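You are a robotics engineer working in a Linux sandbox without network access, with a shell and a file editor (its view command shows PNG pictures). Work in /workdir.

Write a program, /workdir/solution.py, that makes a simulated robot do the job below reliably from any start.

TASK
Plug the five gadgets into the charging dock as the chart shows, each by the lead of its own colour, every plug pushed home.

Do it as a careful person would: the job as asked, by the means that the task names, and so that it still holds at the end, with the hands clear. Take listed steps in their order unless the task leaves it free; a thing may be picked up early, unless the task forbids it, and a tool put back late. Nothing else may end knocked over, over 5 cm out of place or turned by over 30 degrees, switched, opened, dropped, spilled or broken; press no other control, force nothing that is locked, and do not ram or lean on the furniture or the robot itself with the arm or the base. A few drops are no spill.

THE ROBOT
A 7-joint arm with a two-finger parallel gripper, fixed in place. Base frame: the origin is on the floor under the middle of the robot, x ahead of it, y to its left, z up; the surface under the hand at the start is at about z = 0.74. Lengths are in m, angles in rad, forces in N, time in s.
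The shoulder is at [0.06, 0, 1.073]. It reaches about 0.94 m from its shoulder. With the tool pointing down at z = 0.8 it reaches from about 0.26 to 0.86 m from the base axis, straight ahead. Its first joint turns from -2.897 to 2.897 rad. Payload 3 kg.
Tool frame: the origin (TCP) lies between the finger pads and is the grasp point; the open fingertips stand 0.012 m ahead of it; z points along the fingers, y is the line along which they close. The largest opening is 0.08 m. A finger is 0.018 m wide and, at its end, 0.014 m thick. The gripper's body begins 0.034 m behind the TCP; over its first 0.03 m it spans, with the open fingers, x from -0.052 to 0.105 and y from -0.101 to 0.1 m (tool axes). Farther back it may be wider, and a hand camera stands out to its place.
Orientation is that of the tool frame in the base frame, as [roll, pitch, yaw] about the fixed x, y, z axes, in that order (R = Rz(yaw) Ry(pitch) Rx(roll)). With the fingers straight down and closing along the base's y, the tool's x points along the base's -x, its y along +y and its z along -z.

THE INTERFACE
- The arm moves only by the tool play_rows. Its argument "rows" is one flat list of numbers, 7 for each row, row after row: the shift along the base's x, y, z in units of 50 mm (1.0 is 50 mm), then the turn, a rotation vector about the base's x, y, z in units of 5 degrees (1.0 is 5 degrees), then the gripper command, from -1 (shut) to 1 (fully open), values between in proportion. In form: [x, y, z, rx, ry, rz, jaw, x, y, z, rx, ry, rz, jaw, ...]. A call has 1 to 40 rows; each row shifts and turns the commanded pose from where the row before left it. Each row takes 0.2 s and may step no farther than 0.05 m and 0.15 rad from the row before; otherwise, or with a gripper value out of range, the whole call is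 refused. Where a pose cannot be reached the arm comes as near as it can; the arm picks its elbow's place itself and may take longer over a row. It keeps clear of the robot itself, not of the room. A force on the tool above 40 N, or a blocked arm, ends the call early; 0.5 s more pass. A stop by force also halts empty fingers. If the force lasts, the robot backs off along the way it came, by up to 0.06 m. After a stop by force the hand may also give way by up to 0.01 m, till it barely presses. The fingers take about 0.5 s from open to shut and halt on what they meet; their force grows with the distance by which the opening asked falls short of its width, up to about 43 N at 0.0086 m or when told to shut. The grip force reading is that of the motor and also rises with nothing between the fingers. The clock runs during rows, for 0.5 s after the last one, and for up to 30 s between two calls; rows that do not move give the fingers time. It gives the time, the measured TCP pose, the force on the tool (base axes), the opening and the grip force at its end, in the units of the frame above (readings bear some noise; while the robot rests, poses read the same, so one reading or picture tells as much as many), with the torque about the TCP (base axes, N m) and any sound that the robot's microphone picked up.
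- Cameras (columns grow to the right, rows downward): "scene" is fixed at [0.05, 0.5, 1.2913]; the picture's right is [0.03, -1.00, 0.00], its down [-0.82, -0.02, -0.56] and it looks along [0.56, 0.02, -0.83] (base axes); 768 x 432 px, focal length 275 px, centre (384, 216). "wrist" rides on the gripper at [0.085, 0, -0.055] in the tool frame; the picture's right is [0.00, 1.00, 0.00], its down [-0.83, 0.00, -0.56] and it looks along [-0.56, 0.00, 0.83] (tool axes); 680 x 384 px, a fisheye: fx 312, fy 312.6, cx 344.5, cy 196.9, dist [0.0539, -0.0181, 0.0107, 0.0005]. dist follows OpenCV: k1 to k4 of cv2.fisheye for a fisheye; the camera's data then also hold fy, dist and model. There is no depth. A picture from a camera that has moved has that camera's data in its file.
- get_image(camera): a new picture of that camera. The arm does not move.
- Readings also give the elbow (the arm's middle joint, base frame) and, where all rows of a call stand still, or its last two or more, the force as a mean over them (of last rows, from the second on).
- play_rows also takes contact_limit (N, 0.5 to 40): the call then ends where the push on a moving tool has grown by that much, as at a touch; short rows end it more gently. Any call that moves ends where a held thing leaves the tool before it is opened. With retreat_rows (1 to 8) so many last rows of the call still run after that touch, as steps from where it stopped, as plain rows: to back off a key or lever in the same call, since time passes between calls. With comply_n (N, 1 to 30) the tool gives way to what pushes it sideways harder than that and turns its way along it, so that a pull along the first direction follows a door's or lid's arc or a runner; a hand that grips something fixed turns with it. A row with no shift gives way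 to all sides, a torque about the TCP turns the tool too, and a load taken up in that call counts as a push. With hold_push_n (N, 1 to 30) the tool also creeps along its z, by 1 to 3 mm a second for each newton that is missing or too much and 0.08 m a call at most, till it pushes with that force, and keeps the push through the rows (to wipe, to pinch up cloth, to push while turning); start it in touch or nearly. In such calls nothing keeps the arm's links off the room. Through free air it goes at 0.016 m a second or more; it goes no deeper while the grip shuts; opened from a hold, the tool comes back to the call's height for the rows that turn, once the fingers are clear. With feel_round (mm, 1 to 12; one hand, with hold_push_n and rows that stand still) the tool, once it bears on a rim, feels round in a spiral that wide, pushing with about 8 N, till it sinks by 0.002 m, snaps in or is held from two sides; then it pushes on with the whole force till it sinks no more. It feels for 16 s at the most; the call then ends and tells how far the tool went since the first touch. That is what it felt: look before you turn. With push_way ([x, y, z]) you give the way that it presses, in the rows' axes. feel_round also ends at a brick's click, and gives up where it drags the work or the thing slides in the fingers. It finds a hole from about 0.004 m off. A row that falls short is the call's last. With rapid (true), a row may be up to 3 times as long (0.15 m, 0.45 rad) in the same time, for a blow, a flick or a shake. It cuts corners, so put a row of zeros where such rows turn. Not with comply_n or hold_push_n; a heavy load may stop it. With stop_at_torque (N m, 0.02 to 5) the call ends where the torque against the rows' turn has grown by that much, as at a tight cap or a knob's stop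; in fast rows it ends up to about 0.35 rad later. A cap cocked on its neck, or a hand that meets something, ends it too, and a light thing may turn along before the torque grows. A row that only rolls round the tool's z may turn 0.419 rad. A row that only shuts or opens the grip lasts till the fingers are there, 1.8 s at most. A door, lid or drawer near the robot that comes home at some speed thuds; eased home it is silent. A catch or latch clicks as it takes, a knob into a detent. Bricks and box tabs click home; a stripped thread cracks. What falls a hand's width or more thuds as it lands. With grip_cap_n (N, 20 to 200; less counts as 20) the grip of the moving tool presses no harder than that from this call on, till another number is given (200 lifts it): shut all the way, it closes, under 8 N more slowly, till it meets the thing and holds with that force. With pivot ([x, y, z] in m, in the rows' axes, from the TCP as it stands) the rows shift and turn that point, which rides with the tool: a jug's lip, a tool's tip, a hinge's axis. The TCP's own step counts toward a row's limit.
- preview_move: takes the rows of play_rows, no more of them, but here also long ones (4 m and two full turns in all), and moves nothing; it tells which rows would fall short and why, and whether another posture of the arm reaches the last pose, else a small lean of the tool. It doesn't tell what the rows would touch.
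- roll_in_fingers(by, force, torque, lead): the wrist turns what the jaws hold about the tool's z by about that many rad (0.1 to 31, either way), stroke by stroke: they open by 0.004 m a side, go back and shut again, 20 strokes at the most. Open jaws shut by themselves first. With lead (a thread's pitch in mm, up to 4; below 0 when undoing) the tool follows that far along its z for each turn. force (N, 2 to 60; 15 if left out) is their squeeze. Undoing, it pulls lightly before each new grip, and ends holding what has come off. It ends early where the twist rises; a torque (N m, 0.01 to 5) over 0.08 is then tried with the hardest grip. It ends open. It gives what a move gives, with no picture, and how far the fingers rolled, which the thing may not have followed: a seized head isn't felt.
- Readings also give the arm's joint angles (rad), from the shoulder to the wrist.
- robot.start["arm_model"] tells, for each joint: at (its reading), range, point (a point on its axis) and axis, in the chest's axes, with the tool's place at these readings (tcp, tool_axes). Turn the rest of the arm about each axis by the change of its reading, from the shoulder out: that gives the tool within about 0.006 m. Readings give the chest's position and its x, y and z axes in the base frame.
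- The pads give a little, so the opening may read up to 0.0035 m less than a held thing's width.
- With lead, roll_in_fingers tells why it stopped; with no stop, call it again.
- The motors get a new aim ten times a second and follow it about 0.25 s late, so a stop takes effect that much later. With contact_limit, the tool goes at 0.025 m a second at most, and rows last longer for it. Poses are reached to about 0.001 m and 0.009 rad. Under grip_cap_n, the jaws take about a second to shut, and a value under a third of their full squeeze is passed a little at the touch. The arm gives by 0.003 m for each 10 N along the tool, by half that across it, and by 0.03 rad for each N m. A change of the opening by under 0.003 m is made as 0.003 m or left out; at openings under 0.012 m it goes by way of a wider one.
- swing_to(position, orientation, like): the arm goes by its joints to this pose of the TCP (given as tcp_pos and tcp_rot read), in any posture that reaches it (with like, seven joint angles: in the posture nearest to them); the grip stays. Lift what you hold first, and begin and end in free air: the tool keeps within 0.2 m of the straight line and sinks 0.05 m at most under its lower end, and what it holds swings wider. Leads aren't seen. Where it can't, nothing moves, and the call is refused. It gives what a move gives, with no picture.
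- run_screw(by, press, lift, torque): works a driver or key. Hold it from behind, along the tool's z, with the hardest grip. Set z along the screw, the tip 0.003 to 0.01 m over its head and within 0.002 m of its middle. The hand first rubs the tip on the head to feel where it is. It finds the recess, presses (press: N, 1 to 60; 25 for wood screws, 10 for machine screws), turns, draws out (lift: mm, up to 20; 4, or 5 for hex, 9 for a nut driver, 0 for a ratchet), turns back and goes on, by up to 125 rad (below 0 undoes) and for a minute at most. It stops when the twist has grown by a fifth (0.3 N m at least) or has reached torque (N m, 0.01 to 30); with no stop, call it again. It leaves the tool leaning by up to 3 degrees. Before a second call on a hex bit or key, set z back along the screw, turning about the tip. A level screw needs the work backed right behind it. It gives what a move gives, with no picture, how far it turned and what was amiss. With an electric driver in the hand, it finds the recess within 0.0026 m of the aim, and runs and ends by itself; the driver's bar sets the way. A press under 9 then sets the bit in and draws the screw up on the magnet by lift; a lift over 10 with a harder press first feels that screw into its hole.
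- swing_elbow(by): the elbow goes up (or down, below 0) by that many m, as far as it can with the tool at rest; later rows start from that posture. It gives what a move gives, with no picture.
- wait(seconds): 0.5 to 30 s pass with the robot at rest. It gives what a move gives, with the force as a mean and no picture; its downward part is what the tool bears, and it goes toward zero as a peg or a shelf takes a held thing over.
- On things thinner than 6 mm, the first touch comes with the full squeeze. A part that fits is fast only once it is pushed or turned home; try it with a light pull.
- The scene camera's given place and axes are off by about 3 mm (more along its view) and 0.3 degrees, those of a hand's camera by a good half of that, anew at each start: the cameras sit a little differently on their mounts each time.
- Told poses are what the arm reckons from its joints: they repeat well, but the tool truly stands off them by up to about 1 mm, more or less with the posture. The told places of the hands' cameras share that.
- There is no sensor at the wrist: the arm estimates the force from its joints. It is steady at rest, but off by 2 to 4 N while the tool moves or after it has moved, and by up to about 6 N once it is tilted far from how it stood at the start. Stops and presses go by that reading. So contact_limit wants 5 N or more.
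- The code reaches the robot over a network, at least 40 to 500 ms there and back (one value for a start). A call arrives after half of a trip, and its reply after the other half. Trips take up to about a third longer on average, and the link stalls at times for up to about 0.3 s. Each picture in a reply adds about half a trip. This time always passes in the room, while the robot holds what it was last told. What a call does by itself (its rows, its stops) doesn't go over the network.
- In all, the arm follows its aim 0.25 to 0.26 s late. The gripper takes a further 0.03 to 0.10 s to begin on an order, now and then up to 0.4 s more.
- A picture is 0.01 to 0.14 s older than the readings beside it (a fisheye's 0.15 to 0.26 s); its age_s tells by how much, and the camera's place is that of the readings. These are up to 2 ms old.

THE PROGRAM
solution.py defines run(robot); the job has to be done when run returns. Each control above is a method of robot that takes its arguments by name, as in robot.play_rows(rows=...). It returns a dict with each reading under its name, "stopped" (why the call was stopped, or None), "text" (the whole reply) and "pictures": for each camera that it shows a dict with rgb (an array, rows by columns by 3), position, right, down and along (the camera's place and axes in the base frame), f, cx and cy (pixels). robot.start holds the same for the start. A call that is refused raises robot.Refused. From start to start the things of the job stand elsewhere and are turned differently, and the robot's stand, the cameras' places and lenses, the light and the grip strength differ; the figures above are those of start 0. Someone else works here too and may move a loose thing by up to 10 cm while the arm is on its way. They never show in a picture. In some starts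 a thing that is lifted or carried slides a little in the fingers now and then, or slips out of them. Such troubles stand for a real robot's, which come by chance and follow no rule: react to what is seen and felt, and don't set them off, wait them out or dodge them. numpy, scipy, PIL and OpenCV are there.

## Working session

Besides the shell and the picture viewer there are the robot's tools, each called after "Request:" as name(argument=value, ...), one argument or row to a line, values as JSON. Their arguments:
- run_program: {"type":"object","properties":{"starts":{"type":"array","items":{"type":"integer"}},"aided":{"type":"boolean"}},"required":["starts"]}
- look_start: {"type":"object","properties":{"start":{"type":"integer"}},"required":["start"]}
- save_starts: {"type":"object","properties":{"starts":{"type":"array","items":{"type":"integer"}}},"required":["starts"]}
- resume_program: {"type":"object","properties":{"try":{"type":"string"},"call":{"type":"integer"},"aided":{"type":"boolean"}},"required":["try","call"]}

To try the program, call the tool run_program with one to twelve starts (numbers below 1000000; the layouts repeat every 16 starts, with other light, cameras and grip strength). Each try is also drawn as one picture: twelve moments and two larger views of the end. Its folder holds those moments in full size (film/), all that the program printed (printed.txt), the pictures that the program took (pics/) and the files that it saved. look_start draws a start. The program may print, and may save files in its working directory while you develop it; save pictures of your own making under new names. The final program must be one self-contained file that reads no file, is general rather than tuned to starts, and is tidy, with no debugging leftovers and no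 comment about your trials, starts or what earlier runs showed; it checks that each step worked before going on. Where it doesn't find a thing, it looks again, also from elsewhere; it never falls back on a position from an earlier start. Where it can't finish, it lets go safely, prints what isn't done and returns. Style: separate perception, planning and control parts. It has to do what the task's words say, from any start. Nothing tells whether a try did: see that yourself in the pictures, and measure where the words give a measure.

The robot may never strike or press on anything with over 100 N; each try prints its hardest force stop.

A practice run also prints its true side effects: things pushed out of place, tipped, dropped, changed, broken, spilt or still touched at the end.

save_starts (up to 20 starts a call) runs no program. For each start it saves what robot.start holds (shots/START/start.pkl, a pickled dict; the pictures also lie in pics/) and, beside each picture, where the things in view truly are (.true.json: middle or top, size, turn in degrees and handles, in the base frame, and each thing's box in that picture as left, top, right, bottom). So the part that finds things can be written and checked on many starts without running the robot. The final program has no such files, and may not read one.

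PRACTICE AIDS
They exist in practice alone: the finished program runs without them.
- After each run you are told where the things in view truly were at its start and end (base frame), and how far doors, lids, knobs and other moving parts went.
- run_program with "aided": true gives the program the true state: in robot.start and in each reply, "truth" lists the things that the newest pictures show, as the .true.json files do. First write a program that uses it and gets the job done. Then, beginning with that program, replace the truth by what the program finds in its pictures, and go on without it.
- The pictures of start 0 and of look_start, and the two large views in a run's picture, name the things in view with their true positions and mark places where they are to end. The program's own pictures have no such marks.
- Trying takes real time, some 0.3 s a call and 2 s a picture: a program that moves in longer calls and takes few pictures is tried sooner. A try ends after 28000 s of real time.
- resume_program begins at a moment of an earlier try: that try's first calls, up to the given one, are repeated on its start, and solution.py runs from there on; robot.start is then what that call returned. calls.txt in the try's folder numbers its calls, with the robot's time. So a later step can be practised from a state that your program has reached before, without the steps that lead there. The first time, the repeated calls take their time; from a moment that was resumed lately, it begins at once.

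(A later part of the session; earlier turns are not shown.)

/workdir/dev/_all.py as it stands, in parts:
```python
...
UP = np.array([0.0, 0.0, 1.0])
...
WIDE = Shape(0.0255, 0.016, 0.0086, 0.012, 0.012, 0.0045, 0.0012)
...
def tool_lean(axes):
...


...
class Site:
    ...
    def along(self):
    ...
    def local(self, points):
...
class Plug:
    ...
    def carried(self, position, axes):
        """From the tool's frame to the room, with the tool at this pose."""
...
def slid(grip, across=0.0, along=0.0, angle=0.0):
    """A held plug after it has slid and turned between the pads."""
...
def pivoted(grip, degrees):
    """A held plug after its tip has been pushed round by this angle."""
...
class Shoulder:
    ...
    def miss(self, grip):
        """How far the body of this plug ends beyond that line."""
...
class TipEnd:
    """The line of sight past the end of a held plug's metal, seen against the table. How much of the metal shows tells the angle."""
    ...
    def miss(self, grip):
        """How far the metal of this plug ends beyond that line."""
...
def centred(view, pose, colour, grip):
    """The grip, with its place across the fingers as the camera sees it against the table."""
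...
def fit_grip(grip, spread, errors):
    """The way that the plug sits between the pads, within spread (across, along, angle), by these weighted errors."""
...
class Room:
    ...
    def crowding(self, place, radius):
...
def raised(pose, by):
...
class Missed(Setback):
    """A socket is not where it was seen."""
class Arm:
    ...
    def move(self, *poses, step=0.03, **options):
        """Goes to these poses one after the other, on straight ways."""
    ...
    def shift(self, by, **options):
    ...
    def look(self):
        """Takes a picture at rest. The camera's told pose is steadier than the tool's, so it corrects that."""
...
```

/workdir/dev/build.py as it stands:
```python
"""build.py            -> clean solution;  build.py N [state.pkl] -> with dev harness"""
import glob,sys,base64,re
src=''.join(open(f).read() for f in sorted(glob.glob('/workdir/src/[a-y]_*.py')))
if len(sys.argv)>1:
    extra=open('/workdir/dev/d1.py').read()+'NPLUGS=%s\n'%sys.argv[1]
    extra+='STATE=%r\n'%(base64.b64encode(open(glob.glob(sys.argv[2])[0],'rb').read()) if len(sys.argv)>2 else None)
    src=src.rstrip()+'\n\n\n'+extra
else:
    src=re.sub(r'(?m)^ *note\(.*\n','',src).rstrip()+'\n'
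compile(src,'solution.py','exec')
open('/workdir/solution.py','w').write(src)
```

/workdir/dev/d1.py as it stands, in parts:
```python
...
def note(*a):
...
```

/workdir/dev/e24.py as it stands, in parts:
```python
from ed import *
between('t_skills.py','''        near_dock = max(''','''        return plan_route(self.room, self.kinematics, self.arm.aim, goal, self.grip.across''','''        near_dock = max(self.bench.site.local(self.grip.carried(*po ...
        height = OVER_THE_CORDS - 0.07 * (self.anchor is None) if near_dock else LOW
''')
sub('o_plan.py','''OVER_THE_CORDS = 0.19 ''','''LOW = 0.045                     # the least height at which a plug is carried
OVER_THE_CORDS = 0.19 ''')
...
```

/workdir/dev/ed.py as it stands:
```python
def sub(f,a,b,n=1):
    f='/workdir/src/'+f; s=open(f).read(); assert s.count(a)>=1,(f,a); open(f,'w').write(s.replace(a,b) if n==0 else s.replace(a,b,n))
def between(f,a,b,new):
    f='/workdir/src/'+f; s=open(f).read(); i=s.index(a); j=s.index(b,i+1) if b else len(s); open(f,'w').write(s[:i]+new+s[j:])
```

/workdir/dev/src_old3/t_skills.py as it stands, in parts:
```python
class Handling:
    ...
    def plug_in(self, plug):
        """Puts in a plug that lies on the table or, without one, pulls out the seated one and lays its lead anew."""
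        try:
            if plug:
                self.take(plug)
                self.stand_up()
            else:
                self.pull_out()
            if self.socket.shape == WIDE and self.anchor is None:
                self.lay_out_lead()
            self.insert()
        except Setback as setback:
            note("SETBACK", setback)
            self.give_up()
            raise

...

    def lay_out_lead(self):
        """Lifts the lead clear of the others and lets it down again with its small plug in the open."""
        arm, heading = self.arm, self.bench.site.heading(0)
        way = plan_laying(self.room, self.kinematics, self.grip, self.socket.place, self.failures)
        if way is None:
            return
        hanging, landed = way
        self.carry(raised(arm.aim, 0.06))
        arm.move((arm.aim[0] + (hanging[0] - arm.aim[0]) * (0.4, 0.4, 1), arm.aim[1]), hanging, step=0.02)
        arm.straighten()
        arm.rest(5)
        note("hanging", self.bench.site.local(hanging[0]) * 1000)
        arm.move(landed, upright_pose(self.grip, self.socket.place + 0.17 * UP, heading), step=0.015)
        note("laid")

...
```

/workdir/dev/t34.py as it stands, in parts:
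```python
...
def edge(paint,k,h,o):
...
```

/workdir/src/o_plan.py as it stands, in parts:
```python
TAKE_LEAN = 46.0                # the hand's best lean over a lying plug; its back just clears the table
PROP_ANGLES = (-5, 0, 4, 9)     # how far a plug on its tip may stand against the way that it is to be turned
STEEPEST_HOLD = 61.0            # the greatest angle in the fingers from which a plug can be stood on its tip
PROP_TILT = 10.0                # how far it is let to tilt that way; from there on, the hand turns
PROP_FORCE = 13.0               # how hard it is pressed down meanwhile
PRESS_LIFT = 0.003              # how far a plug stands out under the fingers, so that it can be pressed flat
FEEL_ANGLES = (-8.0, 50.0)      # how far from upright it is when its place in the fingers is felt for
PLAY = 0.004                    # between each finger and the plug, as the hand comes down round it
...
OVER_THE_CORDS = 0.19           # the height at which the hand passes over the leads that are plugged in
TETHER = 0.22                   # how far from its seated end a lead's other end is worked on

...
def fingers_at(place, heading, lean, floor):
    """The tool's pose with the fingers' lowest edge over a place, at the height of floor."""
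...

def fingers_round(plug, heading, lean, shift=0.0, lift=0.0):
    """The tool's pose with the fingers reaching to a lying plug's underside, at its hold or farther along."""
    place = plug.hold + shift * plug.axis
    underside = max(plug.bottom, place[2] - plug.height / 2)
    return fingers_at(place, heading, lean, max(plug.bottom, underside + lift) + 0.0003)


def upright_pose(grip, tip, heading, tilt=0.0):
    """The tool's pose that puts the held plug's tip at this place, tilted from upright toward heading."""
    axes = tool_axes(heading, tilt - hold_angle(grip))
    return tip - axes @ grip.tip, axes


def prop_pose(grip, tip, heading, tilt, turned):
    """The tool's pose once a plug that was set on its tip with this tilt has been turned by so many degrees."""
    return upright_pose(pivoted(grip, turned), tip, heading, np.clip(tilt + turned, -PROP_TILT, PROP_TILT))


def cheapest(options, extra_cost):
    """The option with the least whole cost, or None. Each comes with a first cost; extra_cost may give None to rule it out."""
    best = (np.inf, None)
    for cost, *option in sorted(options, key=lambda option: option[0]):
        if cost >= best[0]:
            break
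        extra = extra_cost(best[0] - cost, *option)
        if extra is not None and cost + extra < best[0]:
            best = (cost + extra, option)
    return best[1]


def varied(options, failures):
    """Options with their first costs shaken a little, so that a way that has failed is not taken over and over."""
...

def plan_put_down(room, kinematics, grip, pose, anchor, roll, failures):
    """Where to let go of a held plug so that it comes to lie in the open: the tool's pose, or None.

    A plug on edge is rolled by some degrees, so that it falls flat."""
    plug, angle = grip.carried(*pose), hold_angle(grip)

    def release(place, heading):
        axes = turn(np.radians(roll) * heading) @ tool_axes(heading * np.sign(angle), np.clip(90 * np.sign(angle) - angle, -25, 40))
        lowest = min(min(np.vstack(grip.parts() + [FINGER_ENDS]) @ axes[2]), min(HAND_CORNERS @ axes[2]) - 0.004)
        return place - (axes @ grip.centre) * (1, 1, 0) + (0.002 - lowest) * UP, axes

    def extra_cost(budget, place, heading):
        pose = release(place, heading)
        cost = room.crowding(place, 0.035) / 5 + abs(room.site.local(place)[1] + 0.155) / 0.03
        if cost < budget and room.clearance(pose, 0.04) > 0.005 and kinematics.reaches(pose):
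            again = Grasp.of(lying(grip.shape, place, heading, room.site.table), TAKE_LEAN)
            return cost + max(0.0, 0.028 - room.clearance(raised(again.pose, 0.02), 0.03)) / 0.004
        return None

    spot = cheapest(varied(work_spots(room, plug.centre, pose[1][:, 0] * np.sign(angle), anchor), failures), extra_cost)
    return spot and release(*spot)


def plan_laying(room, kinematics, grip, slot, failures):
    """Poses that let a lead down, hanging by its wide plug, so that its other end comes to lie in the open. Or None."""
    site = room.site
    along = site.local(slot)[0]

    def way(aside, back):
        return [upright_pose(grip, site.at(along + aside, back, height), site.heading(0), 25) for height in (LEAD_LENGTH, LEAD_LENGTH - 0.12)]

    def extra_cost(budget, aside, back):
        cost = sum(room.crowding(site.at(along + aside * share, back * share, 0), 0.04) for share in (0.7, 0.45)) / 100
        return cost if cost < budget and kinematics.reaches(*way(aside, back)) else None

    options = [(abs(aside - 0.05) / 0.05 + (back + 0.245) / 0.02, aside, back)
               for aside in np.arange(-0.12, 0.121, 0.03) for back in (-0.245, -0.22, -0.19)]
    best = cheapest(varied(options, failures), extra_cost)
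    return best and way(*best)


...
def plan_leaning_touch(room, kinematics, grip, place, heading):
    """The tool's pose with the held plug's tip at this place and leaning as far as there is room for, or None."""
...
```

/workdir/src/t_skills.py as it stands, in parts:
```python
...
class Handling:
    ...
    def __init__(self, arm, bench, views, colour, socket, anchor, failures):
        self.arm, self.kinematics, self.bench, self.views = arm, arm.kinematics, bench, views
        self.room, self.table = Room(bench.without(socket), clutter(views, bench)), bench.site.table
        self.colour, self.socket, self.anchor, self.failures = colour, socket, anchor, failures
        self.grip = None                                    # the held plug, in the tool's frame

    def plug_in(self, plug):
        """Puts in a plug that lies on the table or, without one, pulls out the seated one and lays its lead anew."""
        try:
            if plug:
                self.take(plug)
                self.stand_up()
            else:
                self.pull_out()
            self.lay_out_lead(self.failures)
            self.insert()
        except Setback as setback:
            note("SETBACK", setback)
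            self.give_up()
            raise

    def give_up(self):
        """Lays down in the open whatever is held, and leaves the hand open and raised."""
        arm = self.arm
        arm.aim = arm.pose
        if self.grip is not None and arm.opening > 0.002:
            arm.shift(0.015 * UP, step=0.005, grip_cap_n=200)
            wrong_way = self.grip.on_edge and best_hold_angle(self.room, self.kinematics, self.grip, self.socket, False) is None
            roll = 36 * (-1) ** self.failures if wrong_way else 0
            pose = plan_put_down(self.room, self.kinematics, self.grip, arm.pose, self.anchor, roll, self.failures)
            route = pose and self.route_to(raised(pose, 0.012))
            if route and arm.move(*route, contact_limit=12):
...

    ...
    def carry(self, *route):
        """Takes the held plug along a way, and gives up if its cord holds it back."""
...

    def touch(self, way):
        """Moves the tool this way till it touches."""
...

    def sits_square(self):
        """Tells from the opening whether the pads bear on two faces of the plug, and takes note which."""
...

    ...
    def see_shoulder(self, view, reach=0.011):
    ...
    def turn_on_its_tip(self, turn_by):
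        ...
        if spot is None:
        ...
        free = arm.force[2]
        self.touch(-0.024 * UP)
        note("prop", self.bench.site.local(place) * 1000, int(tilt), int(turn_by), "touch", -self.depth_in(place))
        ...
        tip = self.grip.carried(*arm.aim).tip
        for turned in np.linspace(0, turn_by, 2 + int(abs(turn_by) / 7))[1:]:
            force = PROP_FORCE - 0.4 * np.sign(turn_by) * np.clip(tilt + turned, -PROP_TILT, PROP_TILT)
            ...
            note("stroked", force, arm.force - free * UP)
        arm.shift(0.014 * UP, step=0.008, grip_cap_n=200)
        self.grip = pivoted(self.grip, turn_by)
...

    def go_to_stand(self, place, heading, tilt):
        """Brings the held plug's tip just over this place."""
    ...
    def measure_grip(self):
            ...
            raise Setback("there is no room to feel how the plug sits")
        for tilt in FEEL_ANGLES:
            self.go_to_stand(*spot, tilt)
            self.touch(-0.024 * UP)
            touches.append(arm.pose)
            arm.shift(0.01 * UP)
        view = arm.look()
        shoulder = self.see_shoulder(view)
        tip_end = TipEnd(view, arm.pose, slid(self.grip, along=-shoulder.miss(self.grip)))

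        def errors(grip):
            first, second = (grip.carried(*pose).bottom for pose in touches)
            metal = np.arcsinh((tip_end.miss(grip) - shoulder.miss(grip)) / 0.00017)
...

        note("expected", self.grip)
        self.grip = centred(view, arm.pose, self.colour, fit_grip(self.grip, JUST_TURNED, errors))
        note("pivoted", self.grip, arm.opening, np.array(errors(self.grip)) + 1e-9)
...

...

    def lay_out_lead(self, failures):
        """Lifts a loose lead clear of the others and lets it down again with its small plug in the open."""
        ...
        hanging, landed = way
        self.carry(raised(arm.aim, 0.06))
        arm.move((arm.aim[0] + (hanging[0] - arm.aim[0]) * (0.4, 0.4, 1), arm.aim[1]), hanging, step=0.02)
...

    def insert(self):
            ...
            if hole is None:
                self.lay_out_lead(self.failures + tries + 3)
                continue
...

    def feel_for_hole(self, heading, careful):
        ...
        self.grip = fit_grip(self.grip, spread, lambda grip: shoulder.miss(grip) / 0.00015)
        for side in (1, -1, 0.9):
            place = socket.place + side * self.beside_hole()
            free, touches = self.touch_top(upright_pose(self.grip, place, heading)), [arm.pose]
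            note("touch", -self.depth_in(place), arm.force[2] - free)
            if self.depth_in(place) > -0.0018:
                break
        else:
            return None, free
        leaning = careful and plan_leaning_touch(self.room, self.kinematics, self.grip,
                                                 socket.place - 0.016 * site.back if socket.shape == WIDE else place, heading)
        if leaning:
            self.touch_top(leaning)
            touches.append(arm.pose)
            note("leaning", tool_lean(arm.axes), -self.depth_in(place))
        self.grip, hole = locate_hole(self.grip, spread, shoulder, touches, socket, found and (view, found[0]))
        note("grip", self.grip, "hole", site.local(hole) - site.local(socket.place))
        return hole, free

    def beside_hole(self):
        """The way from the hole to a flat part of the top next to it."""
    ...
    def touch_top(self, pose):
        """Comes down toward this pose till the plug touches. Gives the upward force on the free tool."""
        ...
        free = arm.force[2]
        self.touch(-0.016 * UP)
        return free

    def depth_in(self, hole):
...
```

```bash
cd /workdir/dev; cat > e1.py <<'EOF'
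from ed import *
sub('o_plan.py','PROP_ANGLES = (-5, 0, 4, 9)     # how far a plug on its tip may stand against the way that it is to be turned',
 'PROP_ANGLES = (-17, -11, -5, 0, 4, 9)       # how far a plug on its tip may stand against the way that it is to be turned')
sub('o_plan.py','''PROP_TILT = 10.0                # how far it is let to tilt that way; from there on, the hand turns
PROP_FORCE = 13.0               # how hard it is pressed down meanwhile
''','''PROP_SPRING = 3.0               # how much of that turn is lost in the give of the arm and the pads
''')
sub('o_plan.py','FEEL_ANGLES = (-8.0, 50.0)','FEEL_ANGLES = (50.0, -8.0)')
sub('o_plan.py','''TETHER = 0.22 ''','''LAYING_SIDES = (0.05, -0.08, 0.14, -0.14)   # how far to the side of its slot a lead is let down, try after try
TETHER = 0.22 ''')
between('o_plan.py','def fingers_round(','def upright_pose','''def fingers_round(plug, heading, lean, shift=0.0, lift=0.0):
    """The tool's pose with the fingers reaching to a lying plug's underside, at its hold or farther along.

    A plug on edge is taken by its upper part only, or it would be hard to turn between the pads."""
    place = plug.hold + shift * plug.axis
    underside = max(plug.bottom, place[2] - plug.height / 2)
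    lift = min(lift + 0.0045, 0.004) if plug.on_edge else lift
    return fingers_at(place, heading, lean, max(plug.bottom, underside + lift) + 0.0003)


''')
between('o_plan.py','def prop_pose(','def cheapest','''def prop_pose(grip, tip, heading, tilt, turned):
    """The tool's pose once a plug that was set on its tip with this tilt has been turned by so many degrees."""
    return upright_pose(pivoted(grip, turned), tip, heading, tilt + turned)


def prop_force(tilt):
    """How hard to press a plug on its tip so that it does not skid, when it is tilted so far the way that it is turned."""
    return np.clip(13.5 - 0.35 * tilt, 7, 15)


''')
sub('o_plan.py','def plan_put_down(room, kinematics, grip, pose, anchor, roll, failures):','def plan_put_down(room, kinematics, grip, pose, anchor, free_end, roll, failures):')
sub('o_plan.py','''    A plug on edge is rolled by some degrees, so that it falls flat."""''','''    It is kept far along the table from the lead's free end, lest the slack hang over the edge. A plug on edge is rolled by
    some degrees, so that it falls flat."""''')
sub('o_plan.py','''        cost = room.crowding(place, 0.035) / 5 + abs(room.site.local(place)[1] + 0.155) / 0.03
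''','''        along, back, _ = room.site.local(place)
        cost = room.crowding(place, 0.035) / 5 + abs(back + (0.155 if free_end is None else 0.12)) / 0.03
        cost += 0.0 if free_end is None else max(0.0, 0.25 - abs(along - free_end)) / 0.01
''')
sub('o_plan.py','def plan_laying(room, kinematics, grip, slot, failures):','def plan_laying(room, kinematics, grip, slot, side):')
sub('o_plan.py','''    options = [(abs(aside - 0.05) / 0.05 + (back + 0.245) / 0.02, aside, back)
               for aside in np.arange(-0.12, 0.121, 0.03) for back in (-0.245, -0.22, -0.19)]
    best = cheapest(varied(options, failures), extra_cost)
''','''    options = [(abs(aside - side) / 0.04 + (back + 0.245) / 0.02, aside, back)
               for aside in np.arange(-0.15, 0.151, 0.03) for back in (-0.245, -0.22, -0.19)]
    best = cheapest(options, extra_cost)
''')
T='t_skills.py'
sub(T,'''        self.grip = None                                    # the held plug, in the tool's frame
''','''        self.grip = None                                    # the held plug, in the tool's frame
        self.layings, self.free_end = 0, None               # how often its lead was let down, and where along the table
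''')
sub(T,'self.lay_out_lead(self.failures)','self.lay_out_lead()')
sub(T,'self.lay_out_lead(self.failures + tries + 3)','self.lay_out_lead()')
sub(T,'self.anchor, roll, self.failures)','self.anchor, self.free_end, roll, self.failures)')
between(T,'    def touch(self, way):','    def sits_square','''    def touch(self, depth):
        """Comes down till the plug touches; slowly if it leans, or the touch would turn it in the fingers."""
        leaning = self.grip.carried(*self.arm.pose).pitch > np.radians(-70)
        if self.arm.shift(-depth * UP, step=0.0012 if leaning else 0.003, contact_limit=5):
            raise Missed("nothing was touched")

''')
sub(T,'self.touch(-0.024 * UP)','self.touch(0.024)',0)
sub(T,'self.touch(-0.016 * UP)','self.touch(0.016)',0)
between(T,'        for turned in np.linspace(0, turn_by, 2','        arm.shift(0.014 * UP, step=0.008','''        way = np.sign(turn_by)
        for begun, turned in itertools.pairwise(np.linspace(0, turn_by + way * PROP_SPRING, 2 + int(abs(turn_by) / 9))):
            force = prop_force(way * (tilt + begun))
            for _ in range(3):
                if (missing := force - (arm.force[2] - free)) > 2:
                    arm.shift(-missing / 3000 * UP, step=0.002)
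                    tip = tip - missing / 3000 * UP
            note("preload", force, arm.force - free * UP)
            arm.move(prop_pose(self.grip, tip, heading, tilt, turned), step=0.002)
            note("stroked", force, arm.force - free * UP)
''')
between(T,'        for tilt in FEEL_ANGLES:\n            self.go_to_stand','        def errors(grip):','''        for tilt in FEEL_ANGLES:
            self.go_to_stand(*spot, tilt)
            self.touch(0.024)
            touches.append(arm.pose)
            arm.shift(0.01 * UP)
            if tilt > 0:
                view = arm.look()
                pose, shoulder = arm.pose, self.see_shoulder(view)
        tip_end = TipEnd(view, pose, slid(self.grip, along=-shoulder.miss(self.grip)))

''')
sub(T,'self.grip = centred(view, arm.pose, self.colour, fit_grip(','self.grip = centred(view, pose, self.colour, fit_grip(')
between(T,'    def lay_out_lead(','        self.carry(raised(arm.aim, 0.06))','''    def lay_out_lead(self):
        """Lifts a loose lead clear of the others and lets it down again with its small plug in the open."""
        arm, heading = self.arm, self.bench.site.heading(0)
        side = LAYING_SIDES[(self.failures + self.layings) % len(LAYING_SIDES)]
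        way = self.anchor is None and plan_laying(self.room, self.kinematics, self.grip, self.socket.place, side)
        if not way:
            return
        hanging, landed = way
        self.layings, self.free_end = self.layings + 1, self.bench.site.local(landed[0])[0]
''')
between(T,'        for side in (1, -1, 0.9):','        self.grip, hole = locate_hole','''        for side in (1, -1, 0.9):
            place = socket.place + side * self.beside_hole()
            free, touches = self.touch_top(upright_pose(self.grip, place, heading)), [arm.pose]
            note("touch", -self.depth_in(place), arm.force[2] - free)
            if (depth := self.depth_in(place)) > -0.0018:
                break
        else:
            return None, free
        leaning = careful and plan_leaning_touch(self.room, self.kinematics, self.grip,
                                                 socket.place - 0.016 * site.back if socket.shape == WIDE else place, heading)
        if leaning:
            self.touch_top(leaning)
            note("leaning", tool_lean(arm.axes), -self.depth_in(place))
            if abs(self.depth_in(place) - depth) < 0.004:
                touches.append(arm.pose)
''')
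EOF
python3 e1.py; python3 --version; python3 build.py 3 '/workdir/runs/048_start47/state230.pkl'; ls ../runs/048_start47/*.pkl ../runs/048_start42/*.pkl | xargs -n1 basename | tr '\n' ' '
```

```text
Python 3.13.15
cal.pkl state1010.pkl state1025.pkl state1040.pkl state1041.pkl state167.pkl state25.pkl state264.pkl state356.pkl state417.pkl state511.pkl state589.pkl state675.pkl state719.pkl state774.pkl state831.pkl state84.pkl state890.pkl state994.pkl cal.pkl state136.pkl state21.pkl state222.pkl state317.pkl state372.pkl state433.pkl state527.pkl state582.pkl state669.pkl state728.pkl state77.pkl state787.pkl state856.pkl Traceback (most recent call last):
  File "/workdir/dev/build.py", line 6, in <module>
    extra+='STATE=%r\n'%(base64.b64encode(open(glob.glob(sys.argv[2])[0],'rb').read()) if len(sys.argv)>2 else None)
                                               ~~~~~~~~~~~~~~~~~~~~~~^^^
IndexError: list index out of range
```

```bash
cd /workdir/dev; python3 build.py 3 '/workdir/runs/048_start47/state222.pkl'
```

```text
(no output)
```

Request:
resume_program(
  try="048_start47",
  call=222,
  aided=true,
)

```text
start 47: the program ran to its end; ended at 689 s after 187 calls; force stops 0; side effects: none; picture: runs/049_start47/film.png
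truly, at the start (base frame, m): red lead middle [0.57, 0.089, 0.743]; wide red plug middle [0.519, -0.006, 0.744], turned -108.0 degrees; small red plug middle [0.555, 0.016, 0.745], turned -2.0 degrees; green lead middle [0.507, -0.275, 0.742]; wide green plug middle [0.469, -0.166, 0.744], turned -93.0 degrees; small green plug middle [0.511, -0.16, 0.744], turned 101.0 degrees; blue lead middle [0.474, 0.212, 0.742]; wide blue plug middle [0.447, 0.099, 0.744], turned -10.0 degrees; small blue plug middle [0.489, 0.098, 0.744], turned -94.0 degrees; pink lead middle [0.557, 0.229, 0.742]; wide pink plug middle [0.527, 0.117, 0.744], turned -42.0 degrees; small pink plug middle [0.569, 0.115, 0.744], turned -76.0 degrees; yellow lead middle [0.569, -0.339, 0.742]; wide yellow plug middle [0.558, -0.224, 0.744], turned -43.0 degrees; small yellow plug middle [0.6, -0.228, 0.744], turned 77.0 degrees; pocket speaker middle [0.718, -0.002, 0.79], turned -90.0 degrees
truly, at the end (base frame, m): red lead middle [0.57, 0.089, 0.743]; wide red plug middle [0.519, -0.006, 0.744], turned -114.0 degrees; small red plug middle [0.555, 0.015, 0.745], turned -19.0 degrees; green lead middle [0.733, -0.011, 0.827]; wide green plug middle [0.639, -0.012, 0.785], turned -1.0 degrees; small green plug middle [0.718, -0.002, 0.846], turned 1.0 degrees; blue lead middle [0.684, -0.066, 0.831]; wide blue plug middle [0.639, -0.08, 0.785], turned 0.0 degrees; small blue plug middle [0.718, -0.08, 0.861], turned -179.0 degrees; pink lead middle [0.709, -0.138, 0.854]; wide pink plug middle [0.639, -0.148, 0.785], turned 0.0 degrees; small pink plug middle [0.718, -0.158, 0.859], turned -179.0 degrees; yellow lead middle [0.569, -0.339, 0.742]; wide yellow plug middle [0.558, -0.224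, 0.744], turned -43.0 degrees; small yellow plug middle [0.6, -0.228, 0.744], turned 77.0 degrees; music player middle [0.718, -0.08, 0.798], turned -90.0 degrees
Stopped: dev limit
Not done: the wide red plug is not in its socket.
Not done: the small red plug is not in its socket.
Not done: the wide yellow plug is not in its socket.
Not done: the small yellow plug is not in its socket.
seated 6 attempts 4
```

```bash
cd /workdir/dev; python3 ov.py 049_start47; python3 st7.py 049_start47; python3 st4.py 049_start47; ./sl 049_start47 0 2000 150 | grep -E "pivoted|truth|expected|along" | head -40
```

```text
== 049_start47
232p3 pink sE [117 -108] hd13 >sE p-18 |54 7.2(6.2) D4 ~15 H.. HOME
288p10 blue W [-180 -192] hd86 >W p0 |43 15.3(8.4) T4 ~24 laid H laid HL. HOME
360p18 blue sE [-41 -139] hd-3 >sE p-10 |54 7.2(6.5) D4 ~20 H. HOME
== 049_start47
247 sE a54.3 hold[-8. -0.2 9.8] D t4 by-28  3/12 1/12 1/10 2/8 -> 15.6 hold[-10.6 -0.3 5.7]
303 W a43.7 hold[-5.5 -0.3 9.5] T t4 by-17  2/14 2/11 -> 24.5 hold[-8. -0.1 8. ]
375 sE a54.5 hold[-6.6 -0.1 9.7] D t4 by-28  2/12 3/11 2/12 2/10 -> 20.7 hold[-10.1 -0.1 6.9]
47 sE15/15 m-0.1 t0 n2 | W24/22 m0.0 t2 n1 | W24/22 m-0.0 t2 n1 | sE20/19 m0.0 t0 n1
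[245 p6] truth hold~ [-2.4 -1. 13.4] site [117.2 -106.7 9.1] tilt 76 yaw 102.00 lean 23.61
[245 p6] along 6.2mm 68 sE a=54.3 yaw=-0.1 hold[-8. -0.2 9.8] tip[14.5 -0.2 26. ]
[259 p7] truth hold~ [-9.4 -0.3 11.8] site [16.3 -71.4 27.1] tilt 40 yaw 105.00 lean 24.18
[262 p7] expected sE a=26.0 yaw=-0.1 hold[-9.5 -0.2 9. ] tip[2.7 -0.2 33.9]
[262 p7] pivoted sE a=15.6 yaw=-0.1 hold[-10.6 -0.3 5.7] tip[-3.2 -0.3 32.4] 7.2mm [-0.2 0.1 0. -1.6]
[265 p8] truth hold~ [-8.7 0.4 12.2] site [77.8 79.4 166.1] tilt 0 yaw 179.00 lean -15.58
[301 p13] truth hold~ [2.6 -0.2 16.8] site [-179.1 -190.8 5.1] tilt 90 yaw -2.00 lean 46.30
[301 p13] along 8.4mm 56 W a=43.7 yaw=0.1 hold[-5.5 -0.3 9.5] tip[17.8 -0.2 33.9]
[313 p14] truth hold~ [-2.8 -0.1 16.2] site [-160. -169.8 27.1] tilt 46 yaw 90.00 lean 23.89
[316 p14] expected W a=26.0 yaw=0.1 hold[-6.6 -0.3 9.8] tip[8.2 -0.2 40.1]
[316 p14] pivoted W a=24.5 yaw=0.1 hold[-8. -0.1 8. ] tip[6. 0. 38.7] 15.3mm [-0.3 -0.4 0.2 -1.7]
[323 p15] truth hold~ [-3.6 -1.6 16.7] site [-0.5 -0.4 97.1] tilt 2 yaw 0.0mm lean -24.41
[336 p16] truth hold~ [-4.7 -0.5 16.6] site [0.5 -0.4 96.1] tilt 2 yaw 0.0mm lean -24.41
[373 p21] truth hold~ [-1.6 -0.2 13.3] site [-42.9 -138.2 7.1] tilt 85 yaw 88.00 lean 31.00
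[373 p21] along 6.5mm 76 sE a=54.5 yaw=-0.3 hold[-6.6 -0.1 9.7] tip[15.9 -0.2 25.8]
[387 p22] truth hold~ [-7.7 -0.6 12.6] site [-29.8 -92.3 27.1] tilt 44 yaw 120.00 lean 24.06
[390 p22] expected sE a=26.0 yaw=-0.3 hold[-8.1 -0.1 9.1] tip[4. -0.2 34. ]
[390 p22] pivoted sE a=20.7 yaw=-0.3 hold[-10.1 -0.1 6.9] tip[-0.2 -0.2 32.9] 7.2mm [-0.3 -0.2 0.2 -1.6]
[393 p23] truth hold~ [-7.3 0. 12.9] site [0.8 79.6 168.1] tilt 0 yaw 180.00 lean -20.51
```

```bash
cd /workdir/dev; cat > e2.py <<'EOF'
from ed import *
sub('o_plan.py','''PROP_SPRING = 3.0               # how much of that turn is lost in the give of the arm and the pads
''','')
sub('o_plan.py','''def prop_force(tilt):''','''def prop_stroke(turn_by):
    """The angles that a stroke goes through. A little is lost in the arm's give, and a little gained as the plug slides in."""
    return np.linspace(0, 0.85 * turn_by + 4 * np.sign(turn_by), 2 + int(abs(turn_by) / 9))


def prop_force(tilt):''')
sub('t_skills.py','''        way = np.sign(turn_by)
        for begun, turned in itertools.pairwise(np.linspace(0, turn_by + way * PROP_SPRING, 2 + int(abs(turn_by) / 9))):
            force = prop_force(way * (tilt + begun))
''','''        for begun, turned in itertools.pairwise(prop_stroke(turn_by)):
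            force = prop_force(np.sign(turn_by) * (tilt + begun))
''')
sub('t_skills.py','''            note("preload", force, arm.force - free * UP)
''','')
EOF
python3 e2.py; python3 build.py 20
```

```text
(no output)
```

Request:
run_program(
  starts=[48,49,50,55,57],
)

```text
start 48: the program ran to its end; ended at 1461 s after 708 calls; force stops 0; side effects: none; picture: runs/050_start48/film.png
truly, at the start (base frame, m): red lead middle [0.278, 0.75, 0.742]; wide red plug middle [0.317, 0.641, 0.744], turned 37.0 degrees; small red plug middle [0.354, 0.662, 0.745], turned -69.0 degrees; green lead middle [0.581, 0.187, 0.742]; wide green plug middle [0.497, 0.266, 0.744], turned -110.0 degrees; small green plug middle [0.532, 0.29, 0.744], turned 124.0 degrees; blue lead middle [0.259, 0.536, 0.743]; wide blue plug middle [0.318, 0.437, 0.744], turned 20.0 degrees; small blue plug middle [0.348, 0.467, 0.744], turned -56.0 degrees; pink lead middle [0.187, 0.64, 0.742]; wide pink plug middle [0.267, 0.556, 0.744], turned -26.0 degrees; small pink plug middle [0.291, 0.591, 0.744], turned -36.0 degrees; yellow lead middle [0.561, 0.315, 0.742]; wide yellow plug middle [0.45, 0.351, 0.744], turned 142.0 degrees; small yellow plug middle [0.474, 0.385, 0.744], turned 143.0 degrees; pocket radio middle [0.419, 0.667, 0.8], turned -45.0 degrees
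truly, at the end (base frame, m): red lead middle [0.459, 0.581, 0.83]; wide red plug middle [0.449, 0.525, 0.786], turned 46.0 degrees; small red plug middle [0.419, 0.667, 0.864], turned 46.0 degrees; green lead middle [0.47, 0.632, 0.831]; wide green plug middle [0.425, 0.55, 0.785], turned 46.0 degrees; small green plug middle [0.474, 0.612, 0.846], turned 44.0 degrees; blue lead middle [0.406, 0.416, 0.754]; wide blue plug middle [0.373, 0.407, 0.746], turned 46.0 degrees; small blue plug middle [0.308, 0.393, 0.744], turned 91.0 degrees; pink lead middle [0.588, 0.472, 0.827]; wide pink plug middle [0.521, 0.453, 0.785], turned 45.0 degrees; small pink plug middle [0.584, 0.502, 0.859], turned -136.0 degrees; yellow lead middle [0.596, 0.452, 0.835]; wide yellow plug middle [0.497, 0.477, 0.785], turned 45.0 degrees; small yellow plug middle [0.646, 0.441, 0.874], turned 45.0 degrees; pocket torch middle [0.64, 0.447, 0.804], turned -45.0 degrees
truly, parts that move: red gift box inner wall turns from 90 (shut) to 0 (open) degrees: 0 at the start, 0 to 0 on the way, 0 at the end; red gift box wall top turns from 90 (shut) to 0 (open) degrees: -0 at the start, -0 to -0 on the way, -0 at the end; red gift box right front ear turns from 90 (shut) to 0 (open) degrees: 0 at the start, 0 to 0 on the way, 0 at the end; red gift box front wall turns from 90 (shut) to 0 (open) degrees: -0 at the start, -0 to -0 on the way, -0 at the end
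Not done: the wide blue plug is not in its socket.
Not done: the small blue plug is not in its socket.
Not done: the small green plug does not look pushed home.
seated 8 attempts 13

start 49: the program ran to its end; ended at 1553 s after 744 calls; force stops 0; side effects: none; picture: runs/050_start49/film.png
truly, at the start (base frame, m): red lead middle [0.186, 0.747, 0.742]; wide red plug middle [0.228, 0.639, 0.744], turned 38.0 degrees; small red plug middle [0.264, 0.661, 0.745], turned -67.0 degrees; green lead middle [0.431, 0.282, 0.742]; wide green plug middle [0.339, 0.352, 0.744], turned -104.0 degrees; small green plug middle [0.371, 0.379, 0.744], turned 130.0 degrees; blue lead middle [0.108, 0.561, 0.742]; wide blue plug middle [0.192, 0.481, 0.744], turned 50.0 degrees; small blue plug middle [0.214, 0.517, 0.744], turned -34.0 degrees; pink lead middle [0.074, 0.668, 0.742]; wide pink plug middle [0.155, 0.586, 0.744], turned 48.0 degrees; small pink plug middle [0.178, 0.621, 0.744], turned -36.0 degrees; yellow lead middle [0.532, 0.332, 0.742]; wide yellow plug middle [0.45, 0.413, 0.744], turned 35.0 degrees; small yellow plug middle [0.486, 0.436, 0.744], turned 117.0 degrees
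truly, at the end (base frame, m): red lead middle [0.36, 0.622, 0.836]; wide red plug middle [0.343, 0.561, 0.785], turned 46.0 degrees; small red plug middle [0.312, 0.703, 0.864], turned 135.0 degrees; green lead middle [0.36, 0.625, 0.854]; wide green plug middle [0.319, 0.585, 0.785], turned 45.0 degrees; small green plug middle [0.368, 0.648, 0.846], turned 45.0 degrees; blue lead middle [0.443, 0.534, 0.853]; wide blue plug middle [0.367, 0.537, 0.785], turned 44.0 degrees; small blue plug middle [0.423, 0.592, 0.861], turned 46.0 degrees; pink lead middle [0.454, 0.522, 0.827]; wide pink plug middle [0.416, 0.488, 0.787], turned 44.0 degrees; small pink plug middle [0.478, 0.537, 0.859], turned -134.0 degrees; yellow lead middle [0.489, 0.495, 0.829]; wide yellow plug middle [0.391, 0.513, 0.786], turned 45.0 degrees; small yellow plug middle [0.534, 0.482, 0.873], turned 46.0 degrees; pocket radio middle [0.312, 0.703, 0.8], turned -45.0 degrees
seated 10 attempts 12

start 50: the program ran to its end; ended at 2003 s after 1006 calls; force stops 0; side effects: none; picture: runs/050_start50/film.png
truly, at the start (base frame, m): red lead middle [0.147, 0.75, 0.742]; wide red plug middle [0.255, 0.706, 0.744], turned 85.0 degrees; green lead middle [0.502, 0.354, 0.743]; wide green plug middle [0.386, 0.343, 0.744], turned -107.0 degrees; small green plug middle [0.392, 0.384, 0.744], turned -119.0 degrees; blue lead middle [0.217, 0.598, 0.743]; wide blue plug middle [0.274, 0.498, 0.744], turned 91.0 degrees; small blue plug middle [0.306, 0.527, 0.744], turned -55.0 degrees; pink lead middle [0.132, 0.63, 0.742]; wide pink plug middle [0.194, 0.532, 0.744], turned 36.0 degrees; small pink plug middle [0.224, 0.561, 0.744], turned -47.0 degrees;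 yellow lead middle [0.523, 0.333, 0.744]; wide yellow plug middle [0.467, 0.435, 0.745], turned -69.0 degrees; small yellow plug middle [0.502, 0.444, 0.745], turned -70.0 degrees; mooncake middle [0.674, 0.2, 0.753], turned -45.0 degrees; mooncake middle [0.726, 0.264, 0.753], turned 1.0 degrees
truly, at the end (base frame, m): red lead middle [0.35, 0.693, 0.827]; wide red plug middle [0.378, 0.596, 0.785], turned 45.0 degrees; small red plug middle [0.348, 0.738, 0.865], turned -134.0 degrees; green lead middle [0.357, 0.68, 0.842]; wide green plug middle [0.354, 0.62, 0.785], turned 43.0 degrees; small green plug middle [0.403, 0.684, 0.846], turned 45.0 degrees; blue lead middle [0.369, 0.459, 0.773]; wide blue plug middle [0.402, 0.572, 0.785], turned -135.0 degrees; pink lead middle [0.482, 0.6, 0.836]; wide pink plug middle [0.451, 0.524, 0.785], turned 47.0 degrees; small pink plug middle [0.513, 0.573, 0.859], turned -136.0 degrees; yellow lead middle [0.525, 0.513, 0.86]; wide yellow plug middle [0.427, 0.548, 0.785], turned 46.0 degrees; small yellow plug middle [0.569, 0.518, 0.873], turned 45.0 degrees; music player middle [0.458, 0.628, 0.798], turned -45.0 degrees; hand warmer middle [0.513, 0.573, 0.797], turned -45.0 degrees
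truly, parts that move: red gift box inner wall turns from 90 (shut) to 0 (open) degrees: 0 at the start, 0 to 0 on the way, 0 at the end; red gift box wall top turns from 90 (shut) to 0 (open) degrees: -0 at the start, -0 to -0 on the way, -0 at the end; red gift box right front ear turns from 90 (shut) to 0 (open) degrees: 0 at the start, 0 to 0 on the way, 0 at the end
Stopped: dev limit
Not done: the small blue plug is not in its socket.
seated 9 attempts 21

start 55: the program ran to its end; ended at 2320 s after 1041 calls; force stops 0; side effects: none; picture: runs/050_start55/film.png
truly, at the start (base frame, m): red lead middle [0.309, 0.646, 0.742]; wide red plug middle [0.388, 0.561, 0.744], turned 60.0 degrees; small red plug middle [0.413, 0.595, 0.745], turned -45.0 degrees; green lead middle [0.536, 0.199, 0.742]; wide green plug middle [0.483, 0.302, 0.744], turned -129.0 degrees; small green plug middle [0.524, 0.313, 0.744], turned 105.0 degrees; blue lead middle [0.265, 0.483, 0.742]; wide blue plug middle [0.361, 0.417, 0.744], turned 59.0 degrees; small blue plug middle [0.376, 0.456, 0.744], turned -25.0 degrees; pink lead middle [0.21, 0.621, 0.742]; wide pink plug middle [0.293, 0.54, 0.744], turned 50.0 degrees; small pink plug middle [0.315, 0.575, 0.744], turned -35.0 degrees; yellow lead middle [0.694, 0.266, 0.742]; wide yellow plug middle [0.603, 0.338, 0.744], turned 42.0 degrees; small yellow plug middle [0.636, 0.364, 0.744], turned 124.0 degrees; mooncake middle [0.78, 0.094, 0.753], turned -45.0 degrees
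truly, at the end (base frame, m): red lead middle [0.195, 0.448, 0.73]; wide red plug middle [0.257, 0.432, 0.744], turned 179.0 degrees; small red plug middle [0.283, 0.533, 0.746], turned 121.0 degrees; green lead middle [0.47, 0.432, 0.776]; wide green plug middle [0.433, 0.331, 0.744], turned 11.0 degrees; small green plug middle [0.35, 0.469, 0.748], turned 4.0 degrees; blue lead middle [0.536, 0.482, 0.819]; wide blue plug middle [0.508, 0.466, 0.785], turned 46.0 degrees; small blue plug middle [0.565, 0.522, 0.861], turned 48.0 degrees; pink lead middle [0.435, 0.529, 0.775]; wide pink plug middle [0.396, 0.443, 0.749], turned 100.0 degrees; small pink plug middle [0.366, 0.451, 0.746], turned 148.0 degrees; yellow lead middle [0.631, 0.409, 0.831]; wide yellow plug middle [0.532, 0.442, 0.785], turned 47.0 degrees; small yellow plug middle [0.675, 0.411, 0.873], turned -136.0 degrees; pocket radio middle [0.454, 0.632, 0.8], turned -45.0 degrees
Stopped: dev limit
Not done: the wide red plug is not in its socket.
Not done: the small red plug is not in its socket.
Not done: the wide green plug is not in its socket.
Not done: the small green plug is not in its socket.
Not done: the wide pink plug is not in its socket.
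Not done: the small pink plug is not in its socket.
seated 4 attempts 21

start 57: the program ran to its end; ended at 1724 s after 907 calls; force stops 0; side effects: none; picture: runs/050_start57/film.png
truly, at the start (base frame, m): red lead middle [0.299, 0.721, 0.742]; wide red plug middle [0.373, 0.631, 0.744], turned 132.0 degrees; small red plug middle [0.399, 0.663, 0.745], turned -44.0 degrees; green lead middle [0.54, 0.349, 0.743]; wide green plug middle [0.432, 0.376, 0.744], turned -58.0 degrees; small green plug middle [0.444, 0.416, 0.744], turned 165.0 degrees; blue lead middle [0.14, 0.629, 0.742]; wide blue plug middle [0.236, 0.565, 0.744], turned 46.0 degrees; small blue plug middle [0.251, 0.604, 0.744], turned -9.0 degrees; pink lead middle [0.325, 0.606, 0.742]; wide pink plug middle [0.362, 0.497, 0.744], turned 47.0 degrees; small pink plug middle [0.398, 0.518, 0.744], turned -62.0 degrees; yellow lead middle [0.631, 0.288, 0.742]; wide yellow plug middle [0.534, 0.35, 0.744], turned 107.0 degrees; small yellow plug middle [0.563, 0.38, 0.744], turned 131.0 degrees; pocket torch middle [0.675, 0.482, 0.804], turned -45.0 degrees
truly, at the end (base frame, m): red lead middle [0.345, 0.506, 0.747]; wide red plug middle [0.377, 0.403, 0.747], turned 18.0 degrees; small red plug middle [0.451, 0.629, 0.745], turned 79.0 degrees; green lead middle [0.375, 0.535, 0.775]; wide green plug middle [0.46, 0.585, 0.785], turned -135.0 degrees; small green plug middle [0.301, 0.395, 0.731], turned -79.0 degrees; blue lead middle [0.513, 0.604, 0.826]; wide blue plug middle [0.508, 0.537, 0.785], turned 45.0 degrees; small blue plug middle [0.564, 0.593, 0.861], turned 47.0 degrees; pink lead middle [0.592, 0.529, 0.828]; wide pink plug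 middle [0.557, 0.488, 0.785], turned 45.0 degrees; small pink plug middle [0.619, 0.538, 0.859], turned 45.0 degrees; yellow lead middle [0.627, 0.531, 0.855]; wide yellow plug middle [0.532, 0.513, 0.786], turned 45.0 degrees; music player middle [0.565, 0.593, 0.798], turned -45.0 degrees; pocket speaker middle [0.509, 0.648, 0.79], turned -45.0 degrees
Stopped: dev limit
Not done: the wide red plug is not in its socket.
Not done: the small red plug is not in its socket.
Not done: the small green plug is not in its socket.
seated 7 attempts 21
```

```bash
cd /workdir/dev; python3 ov.py 050_start48 050_start49 050_start50 050_start55 050_start57
```

```text
== 050_start48
27p7 green W [184 -149] hd-98 >W p0 |44 15.1(8.6) D-11 ~22 SHORT SHORT laid H..... JAM JAM HOME
107p16 green s [-0 -128] hd12 >s p-16 |52 11.6(5.6) D0 ~23 H..... HOME
169p23 blue W [-67 -155] hd88 >W p0 |44 15.1(8.0) D-11 !197 nothing was touched again
228p35 pink W [-186 -107] hd99 >W p0 |44 15.1(8.4) D-11 ~22 laid H. HOME
286p42 pink s [196 -116] hd30 >s p0 |51 12.4(6.4) P |50 11.9(6.5) D0 ~29 H. HOME
344p50 red W [-210 -11] hd75 p-1 >W p0 |43 15.1(10.1) D-11 ~24 laid H. HOME
401p57 red r [10 -135] hd39 >r p-14 |63 8.4 P |50 8.9(5.6) D0 ~30 H. HOME
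460p64 yellow W [92 -122] hd-78 >W p0 |43 15.1(9.4) D-11 ~23 laid H. HOME
517p71 yellow sE [87 -128] hd-10 >sE p0 |59 7.3(5.7) D9 ~-3 H. JAM JAM JAM stuck regrip regrip
== 050_start49
27p7 green W [112 -151] hd-93 >W p0 |44 14.9(8.1) D-11 SHORT !48 plug was held up on its way SHORT SHORT SHORT SHORT
63p14 blue W [-88 -164] hd102 p-2 >W p0 |43 14.9(8.9) D-11 ~18 laid H....... HL. HOME
148p22 blue sE [69 -132] hd9 >sE p-13 |53 7.1(8.1) D0 ~29 H... JAM JAM HOME
216p31 pink W [-186 -115] hd100 >W p0 |44 15.2(7.9) T4 ~28 laid H. HOME
273p38 pink s [128 -124] hd13 p1 >s p-14 |53 11.5(5.4) D4 ~33 H.. HOME
328p45 red W [-172 -25] hd77 >W p0 |44 14.6(10.7) P |50 14.6(9.9) |44 15.2(9.7) T4 ~29 laid H. HOME
395p53 red r [21 -117] hd20 >r p-11 |58 11.5(4.9) P |50 9.0(5.1) D0 ~32 H. HOME
455p61 green W [94 -66] hd-10 >W p-11 |78 15.2 P |51 15.2(3.2) |44 14.6(11.5) |44 14.9(10.6) |44 14.9(10.2) !490 plug is not held squarely by its r
505p71 green W [141 -168] hd-3 >W p0 |43 15.2(7.6) D-11 ~25 laid H.. HOME
565p78 green sE [88 -163] hd38 >sE p0 |44 7.1(8.5) D-5 ~13 H. HOME
619p85 yellow W [148 -29] hd-101 p-1 >W p0 |43 14.9(9.8) D-11 ~23 laid H. JAM HOME
679p92 yellow s [87 -171] hd4 p-1 >sE p-1 |44 7.1(8.4) D-5 ~25 H. HOME
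== 050_start50
27p7 red W [-201 -10] hd124 >W p0 |44 15.0(8.9) D-11 ~24 laid HL. HOME
88p14 red r [27 -132] hd41 >r p0 |58 9.0(6.4) D4 ~25 H. HOME
143p21 blue W [-41 -142] hd85 >W p0 |51 15.4(8.2) D0 !172 nothing was touched again
203p33 pink W [-121 -175] hd87 >W p0 |44 15.4(8.5) D-11 ~24 laid HL. HOME
264p40 pink s [103 -105] hd12 >sE p-18 |54 7.4(7.3) D4 ~18 H. HOME
320p47 yellow W [144 -52] hd-114 >W p0 |52 15.4(7.5) D0 ~22 laid H. HOME
379p54 yellow s [129 -189] hd17 p-1 >sE p-10 |44 7.0(9.3) D-5 ~17 H. HOME
434p61 green W [146 -156] hd-7 >W p0 dn6.8 STOP dn6.5 !446 fingers did not get down to table
457p67 green W [146 -155] hd-7 >W p0 dn6.0 STOP dn5.9 !469 fingers did not get down to table
480p73 green W [146 -155] hd-7 >W p0 dn3.0 dn2.4 |44 15.0 P |51 15.0(9.4) D-5 ~15 laid H. HOME
544p80 green s [87 -152] hd29 >s p0 |52 12.8(7.1) P |50 12.5(7.3) P |50 11.2(10.1) |44 11.2(10.2) |44 11.2(10.3) !584 plug is not held squarely by its r
608p94 green None regrip pulled laid H.. JAM HOME
650p98 green sE [-12 -174] hd-5 p-1 >sE p-15 |59 7.0(6.9) D9 ~32 !682 there is no free way for plug
697p106 green s [32 -139] hd47 >s p-0 |78 12.8 P |50 12.8(4.9) P |51 3.5(11.5) P !729 fingers missed plug
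740p114 green s [83 -153] hd25 >s p0 |58 13.4(4.7) P |51 12.8(4.8) P |51 13.4(6.8) !767 plug is not held squarely by its r
782p123 green sE [-101 -150] hd-22 >sE p0 |51 7.0(5.5) D0 ~32 D-17 ~23 H. HOME
850p131 blue WE [-7 -143] hd-53 p-1 >W p-35 !862 fingers missed plug
882p140 blue W [11 -139] hd114 >WE p-22 !894 fingers missed plug
915p149 blue W [11 -141] hd110 >WE p-29 !927 fingers missed plug
947p158 blue W [10 -142] hd109 p1 >W p-13 |49 15.0(5.7) D-5 ~25 laid H.. HOME
== 050_start55
28p7 green W [99 -135] hd-117 >W p0 |44 15.2(7.9) D-11 !55 plug is not seen in fingers
70p15 pink W [-206 -100] hd101 >W p0 |44 15.0(8.3) D-11 !96 plug is not seen in fingers
110p23 blue W [-73 -139] hd113 >W p0 |43 15.2(7.9) D-11 ~25 laid H. HOME
167p30 blue s [-16 -129] hd-1 >s p-16 |51 11.5(5.9) D0 ~20 H. HOME
223p37 green W [54 -168] hd-47 >W p-16 |48 15.2(6.5) T9 ~28 laid H....... HL..... HL....... !341 plug did not go into hole again
371p52 red W [-154 -18] hd100 >W p0 dn2.1 dn2.1 |43 15.0 P |50 15.0(9.6) D-5 !397 nothing was touched again
427p62 yellow W [158 -33] hd-90 >W p0 |43 15.0(10.1) D-11 ~25 laid H....... HL....... H laid !527 plug did not go into hole again
558p76 yellow W [244 -59] hd-97 p-1 >W p0 |44 15.2(7.4) D-11 ~26 laid H... HOME
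623p83 yellow s [-27 -159] hd-47 >s p-11 |49 13.0(6.7) P |51 11.5(7.0) D0 ~17 H. HOME
682p91 red W [44 -132] hd-129 >WE p-1 |51 15.2(4.1) !697 there is no free way for plug SHORT
711p98 red WE [-140 23] hd-157 tow !711 hand did not get over plug
721p102 red WE [-141 23] hd-157 tow dn2.0 dn1.8 !728 plug had to be drawn out into open
739p106 green WE [82 -149] hd-50 >WE p-8 |50 8.0(7.2) D0 ~9 !773 hand has no room at socket
789p114 green WE [0 -122] hd70 >WE p-10 dn1.4 dn1.4 |59 8.3(4.7) !803 hand has no room at socket
819p121 green W [-23 -132] hd40 >WE p-15 |56 8.3(5.5) D9 ~7 !855 hand has no room at socket
871p129 red WE [-216 -109] hd155 >WE p-13 |57 8.3(5.5) !885 hand has no room at socket
901p136 green W [-11 -108] hd53 >W p0 |78 15.2 P |50 15.2(2.4) |44 17.3(1.3) !923 plug is not held squarely by its r
938p144 red WE [-155 -116] hd144 >WE p-13 |48 8.5(6.2) !951 hand has no room at socket
967p151 green W [-18 -131] hd43 >W p0 |89 15.2 P |50 15.2(4.0) |44 17.0(10.2) P |51 17.0(3.9) P |50 17.0(4.9) !1005 plug is not held squarely by its r
1020p161 red WE [-210 -116] hd166 >WE p-14 |53 8.5(6.2) !1033 hand has no room at socket
== 050_start57
26p7 green W [60 -166] hd-60 >W p0 |43 15.0(8.7) D-11 !54 nothing was touched again
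85p19 blue W [-214 -172] hd111 p-1 THUD >W p0 |44 15.3(7.2) D-5 ~25 laid H. HOME
143p26 blue s [20 -121] hd24 >s p-19 |53 11.6(6.6) D4 ~25 H. HOME
198p33 pink W [-77 -130] hd72 >W p0 |44 15.0(9.3) D-11 ~37 laid H laid HL..... HOME
280p41 pink s [6 -116] hd1 >s p-13 |57 12.6(3.9) P |51 12.6(4.3) !299 plug is not held squarely by its r
314p49 pink s [34 -166] hd-1 >s p0 |51 13.6(6.8) P |50 13.6(6.7) P |50 11.6(8.4) D0 ~18 H. HOME
382p58 red W [-165 -28] hd89 >W p0 |43 15.0(9.9) D-11 ~45 !408 it is not clear how plug sits in f THUD
424p65 green WE [116 -97] hd54 >WE p0 |72 8.2 P |51 8.2(0.5) |44 7.8(11.3) |44 8.2(7.3) T9 ~6 !470 hand has no room at socket
485p75 green WE [115 -173] hd54 >WE p0 |44 8.2(7.0) T9 ~7 !517 hand has no room at socket
532p83 green WE [155 -166] hd77 >WE p0 dn1.4 dn1.4 |44 8.2(8.3) T9 ~1 laid H. HOME SHORT
603p93 green None regrip pulled laid HL... HOME
642p96 green sE [-40 -238] hd26 p1 >sE p-15 !654 fingers missed plug
665p102 green sE [-38 -240] hd32 p2 >sE p0 !676 fingers missed plug
687p108 yellow W [154 -115] hd-88 >W p0 |44 15.0(8.1) D-11 ~23 laid H. HOME
746p115 yellow sE [64 -105] hd1 >sE p-21 |52 7.1(7.4) D0 ~20 H.. HOME
801p122 green sE [-39 -240] hd31 p1 >sE p-8 dn1.4 dn1.4 !812 fingers missed plug
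824p128 green sE [-39 -239] hd32 p2 >sE p-9 !835 fingers missed plug
846p134 green sE [-38 -240] hd32 p2 >sE p-0 !857 fingers missed plug
868p140 green sE [-38 -240] hd30 p1 >sE p-15 !880 fingers missed plug
891p146 green sE [-38 -240] hd32 p2 >sE p0 !902 fingers missed plug
```

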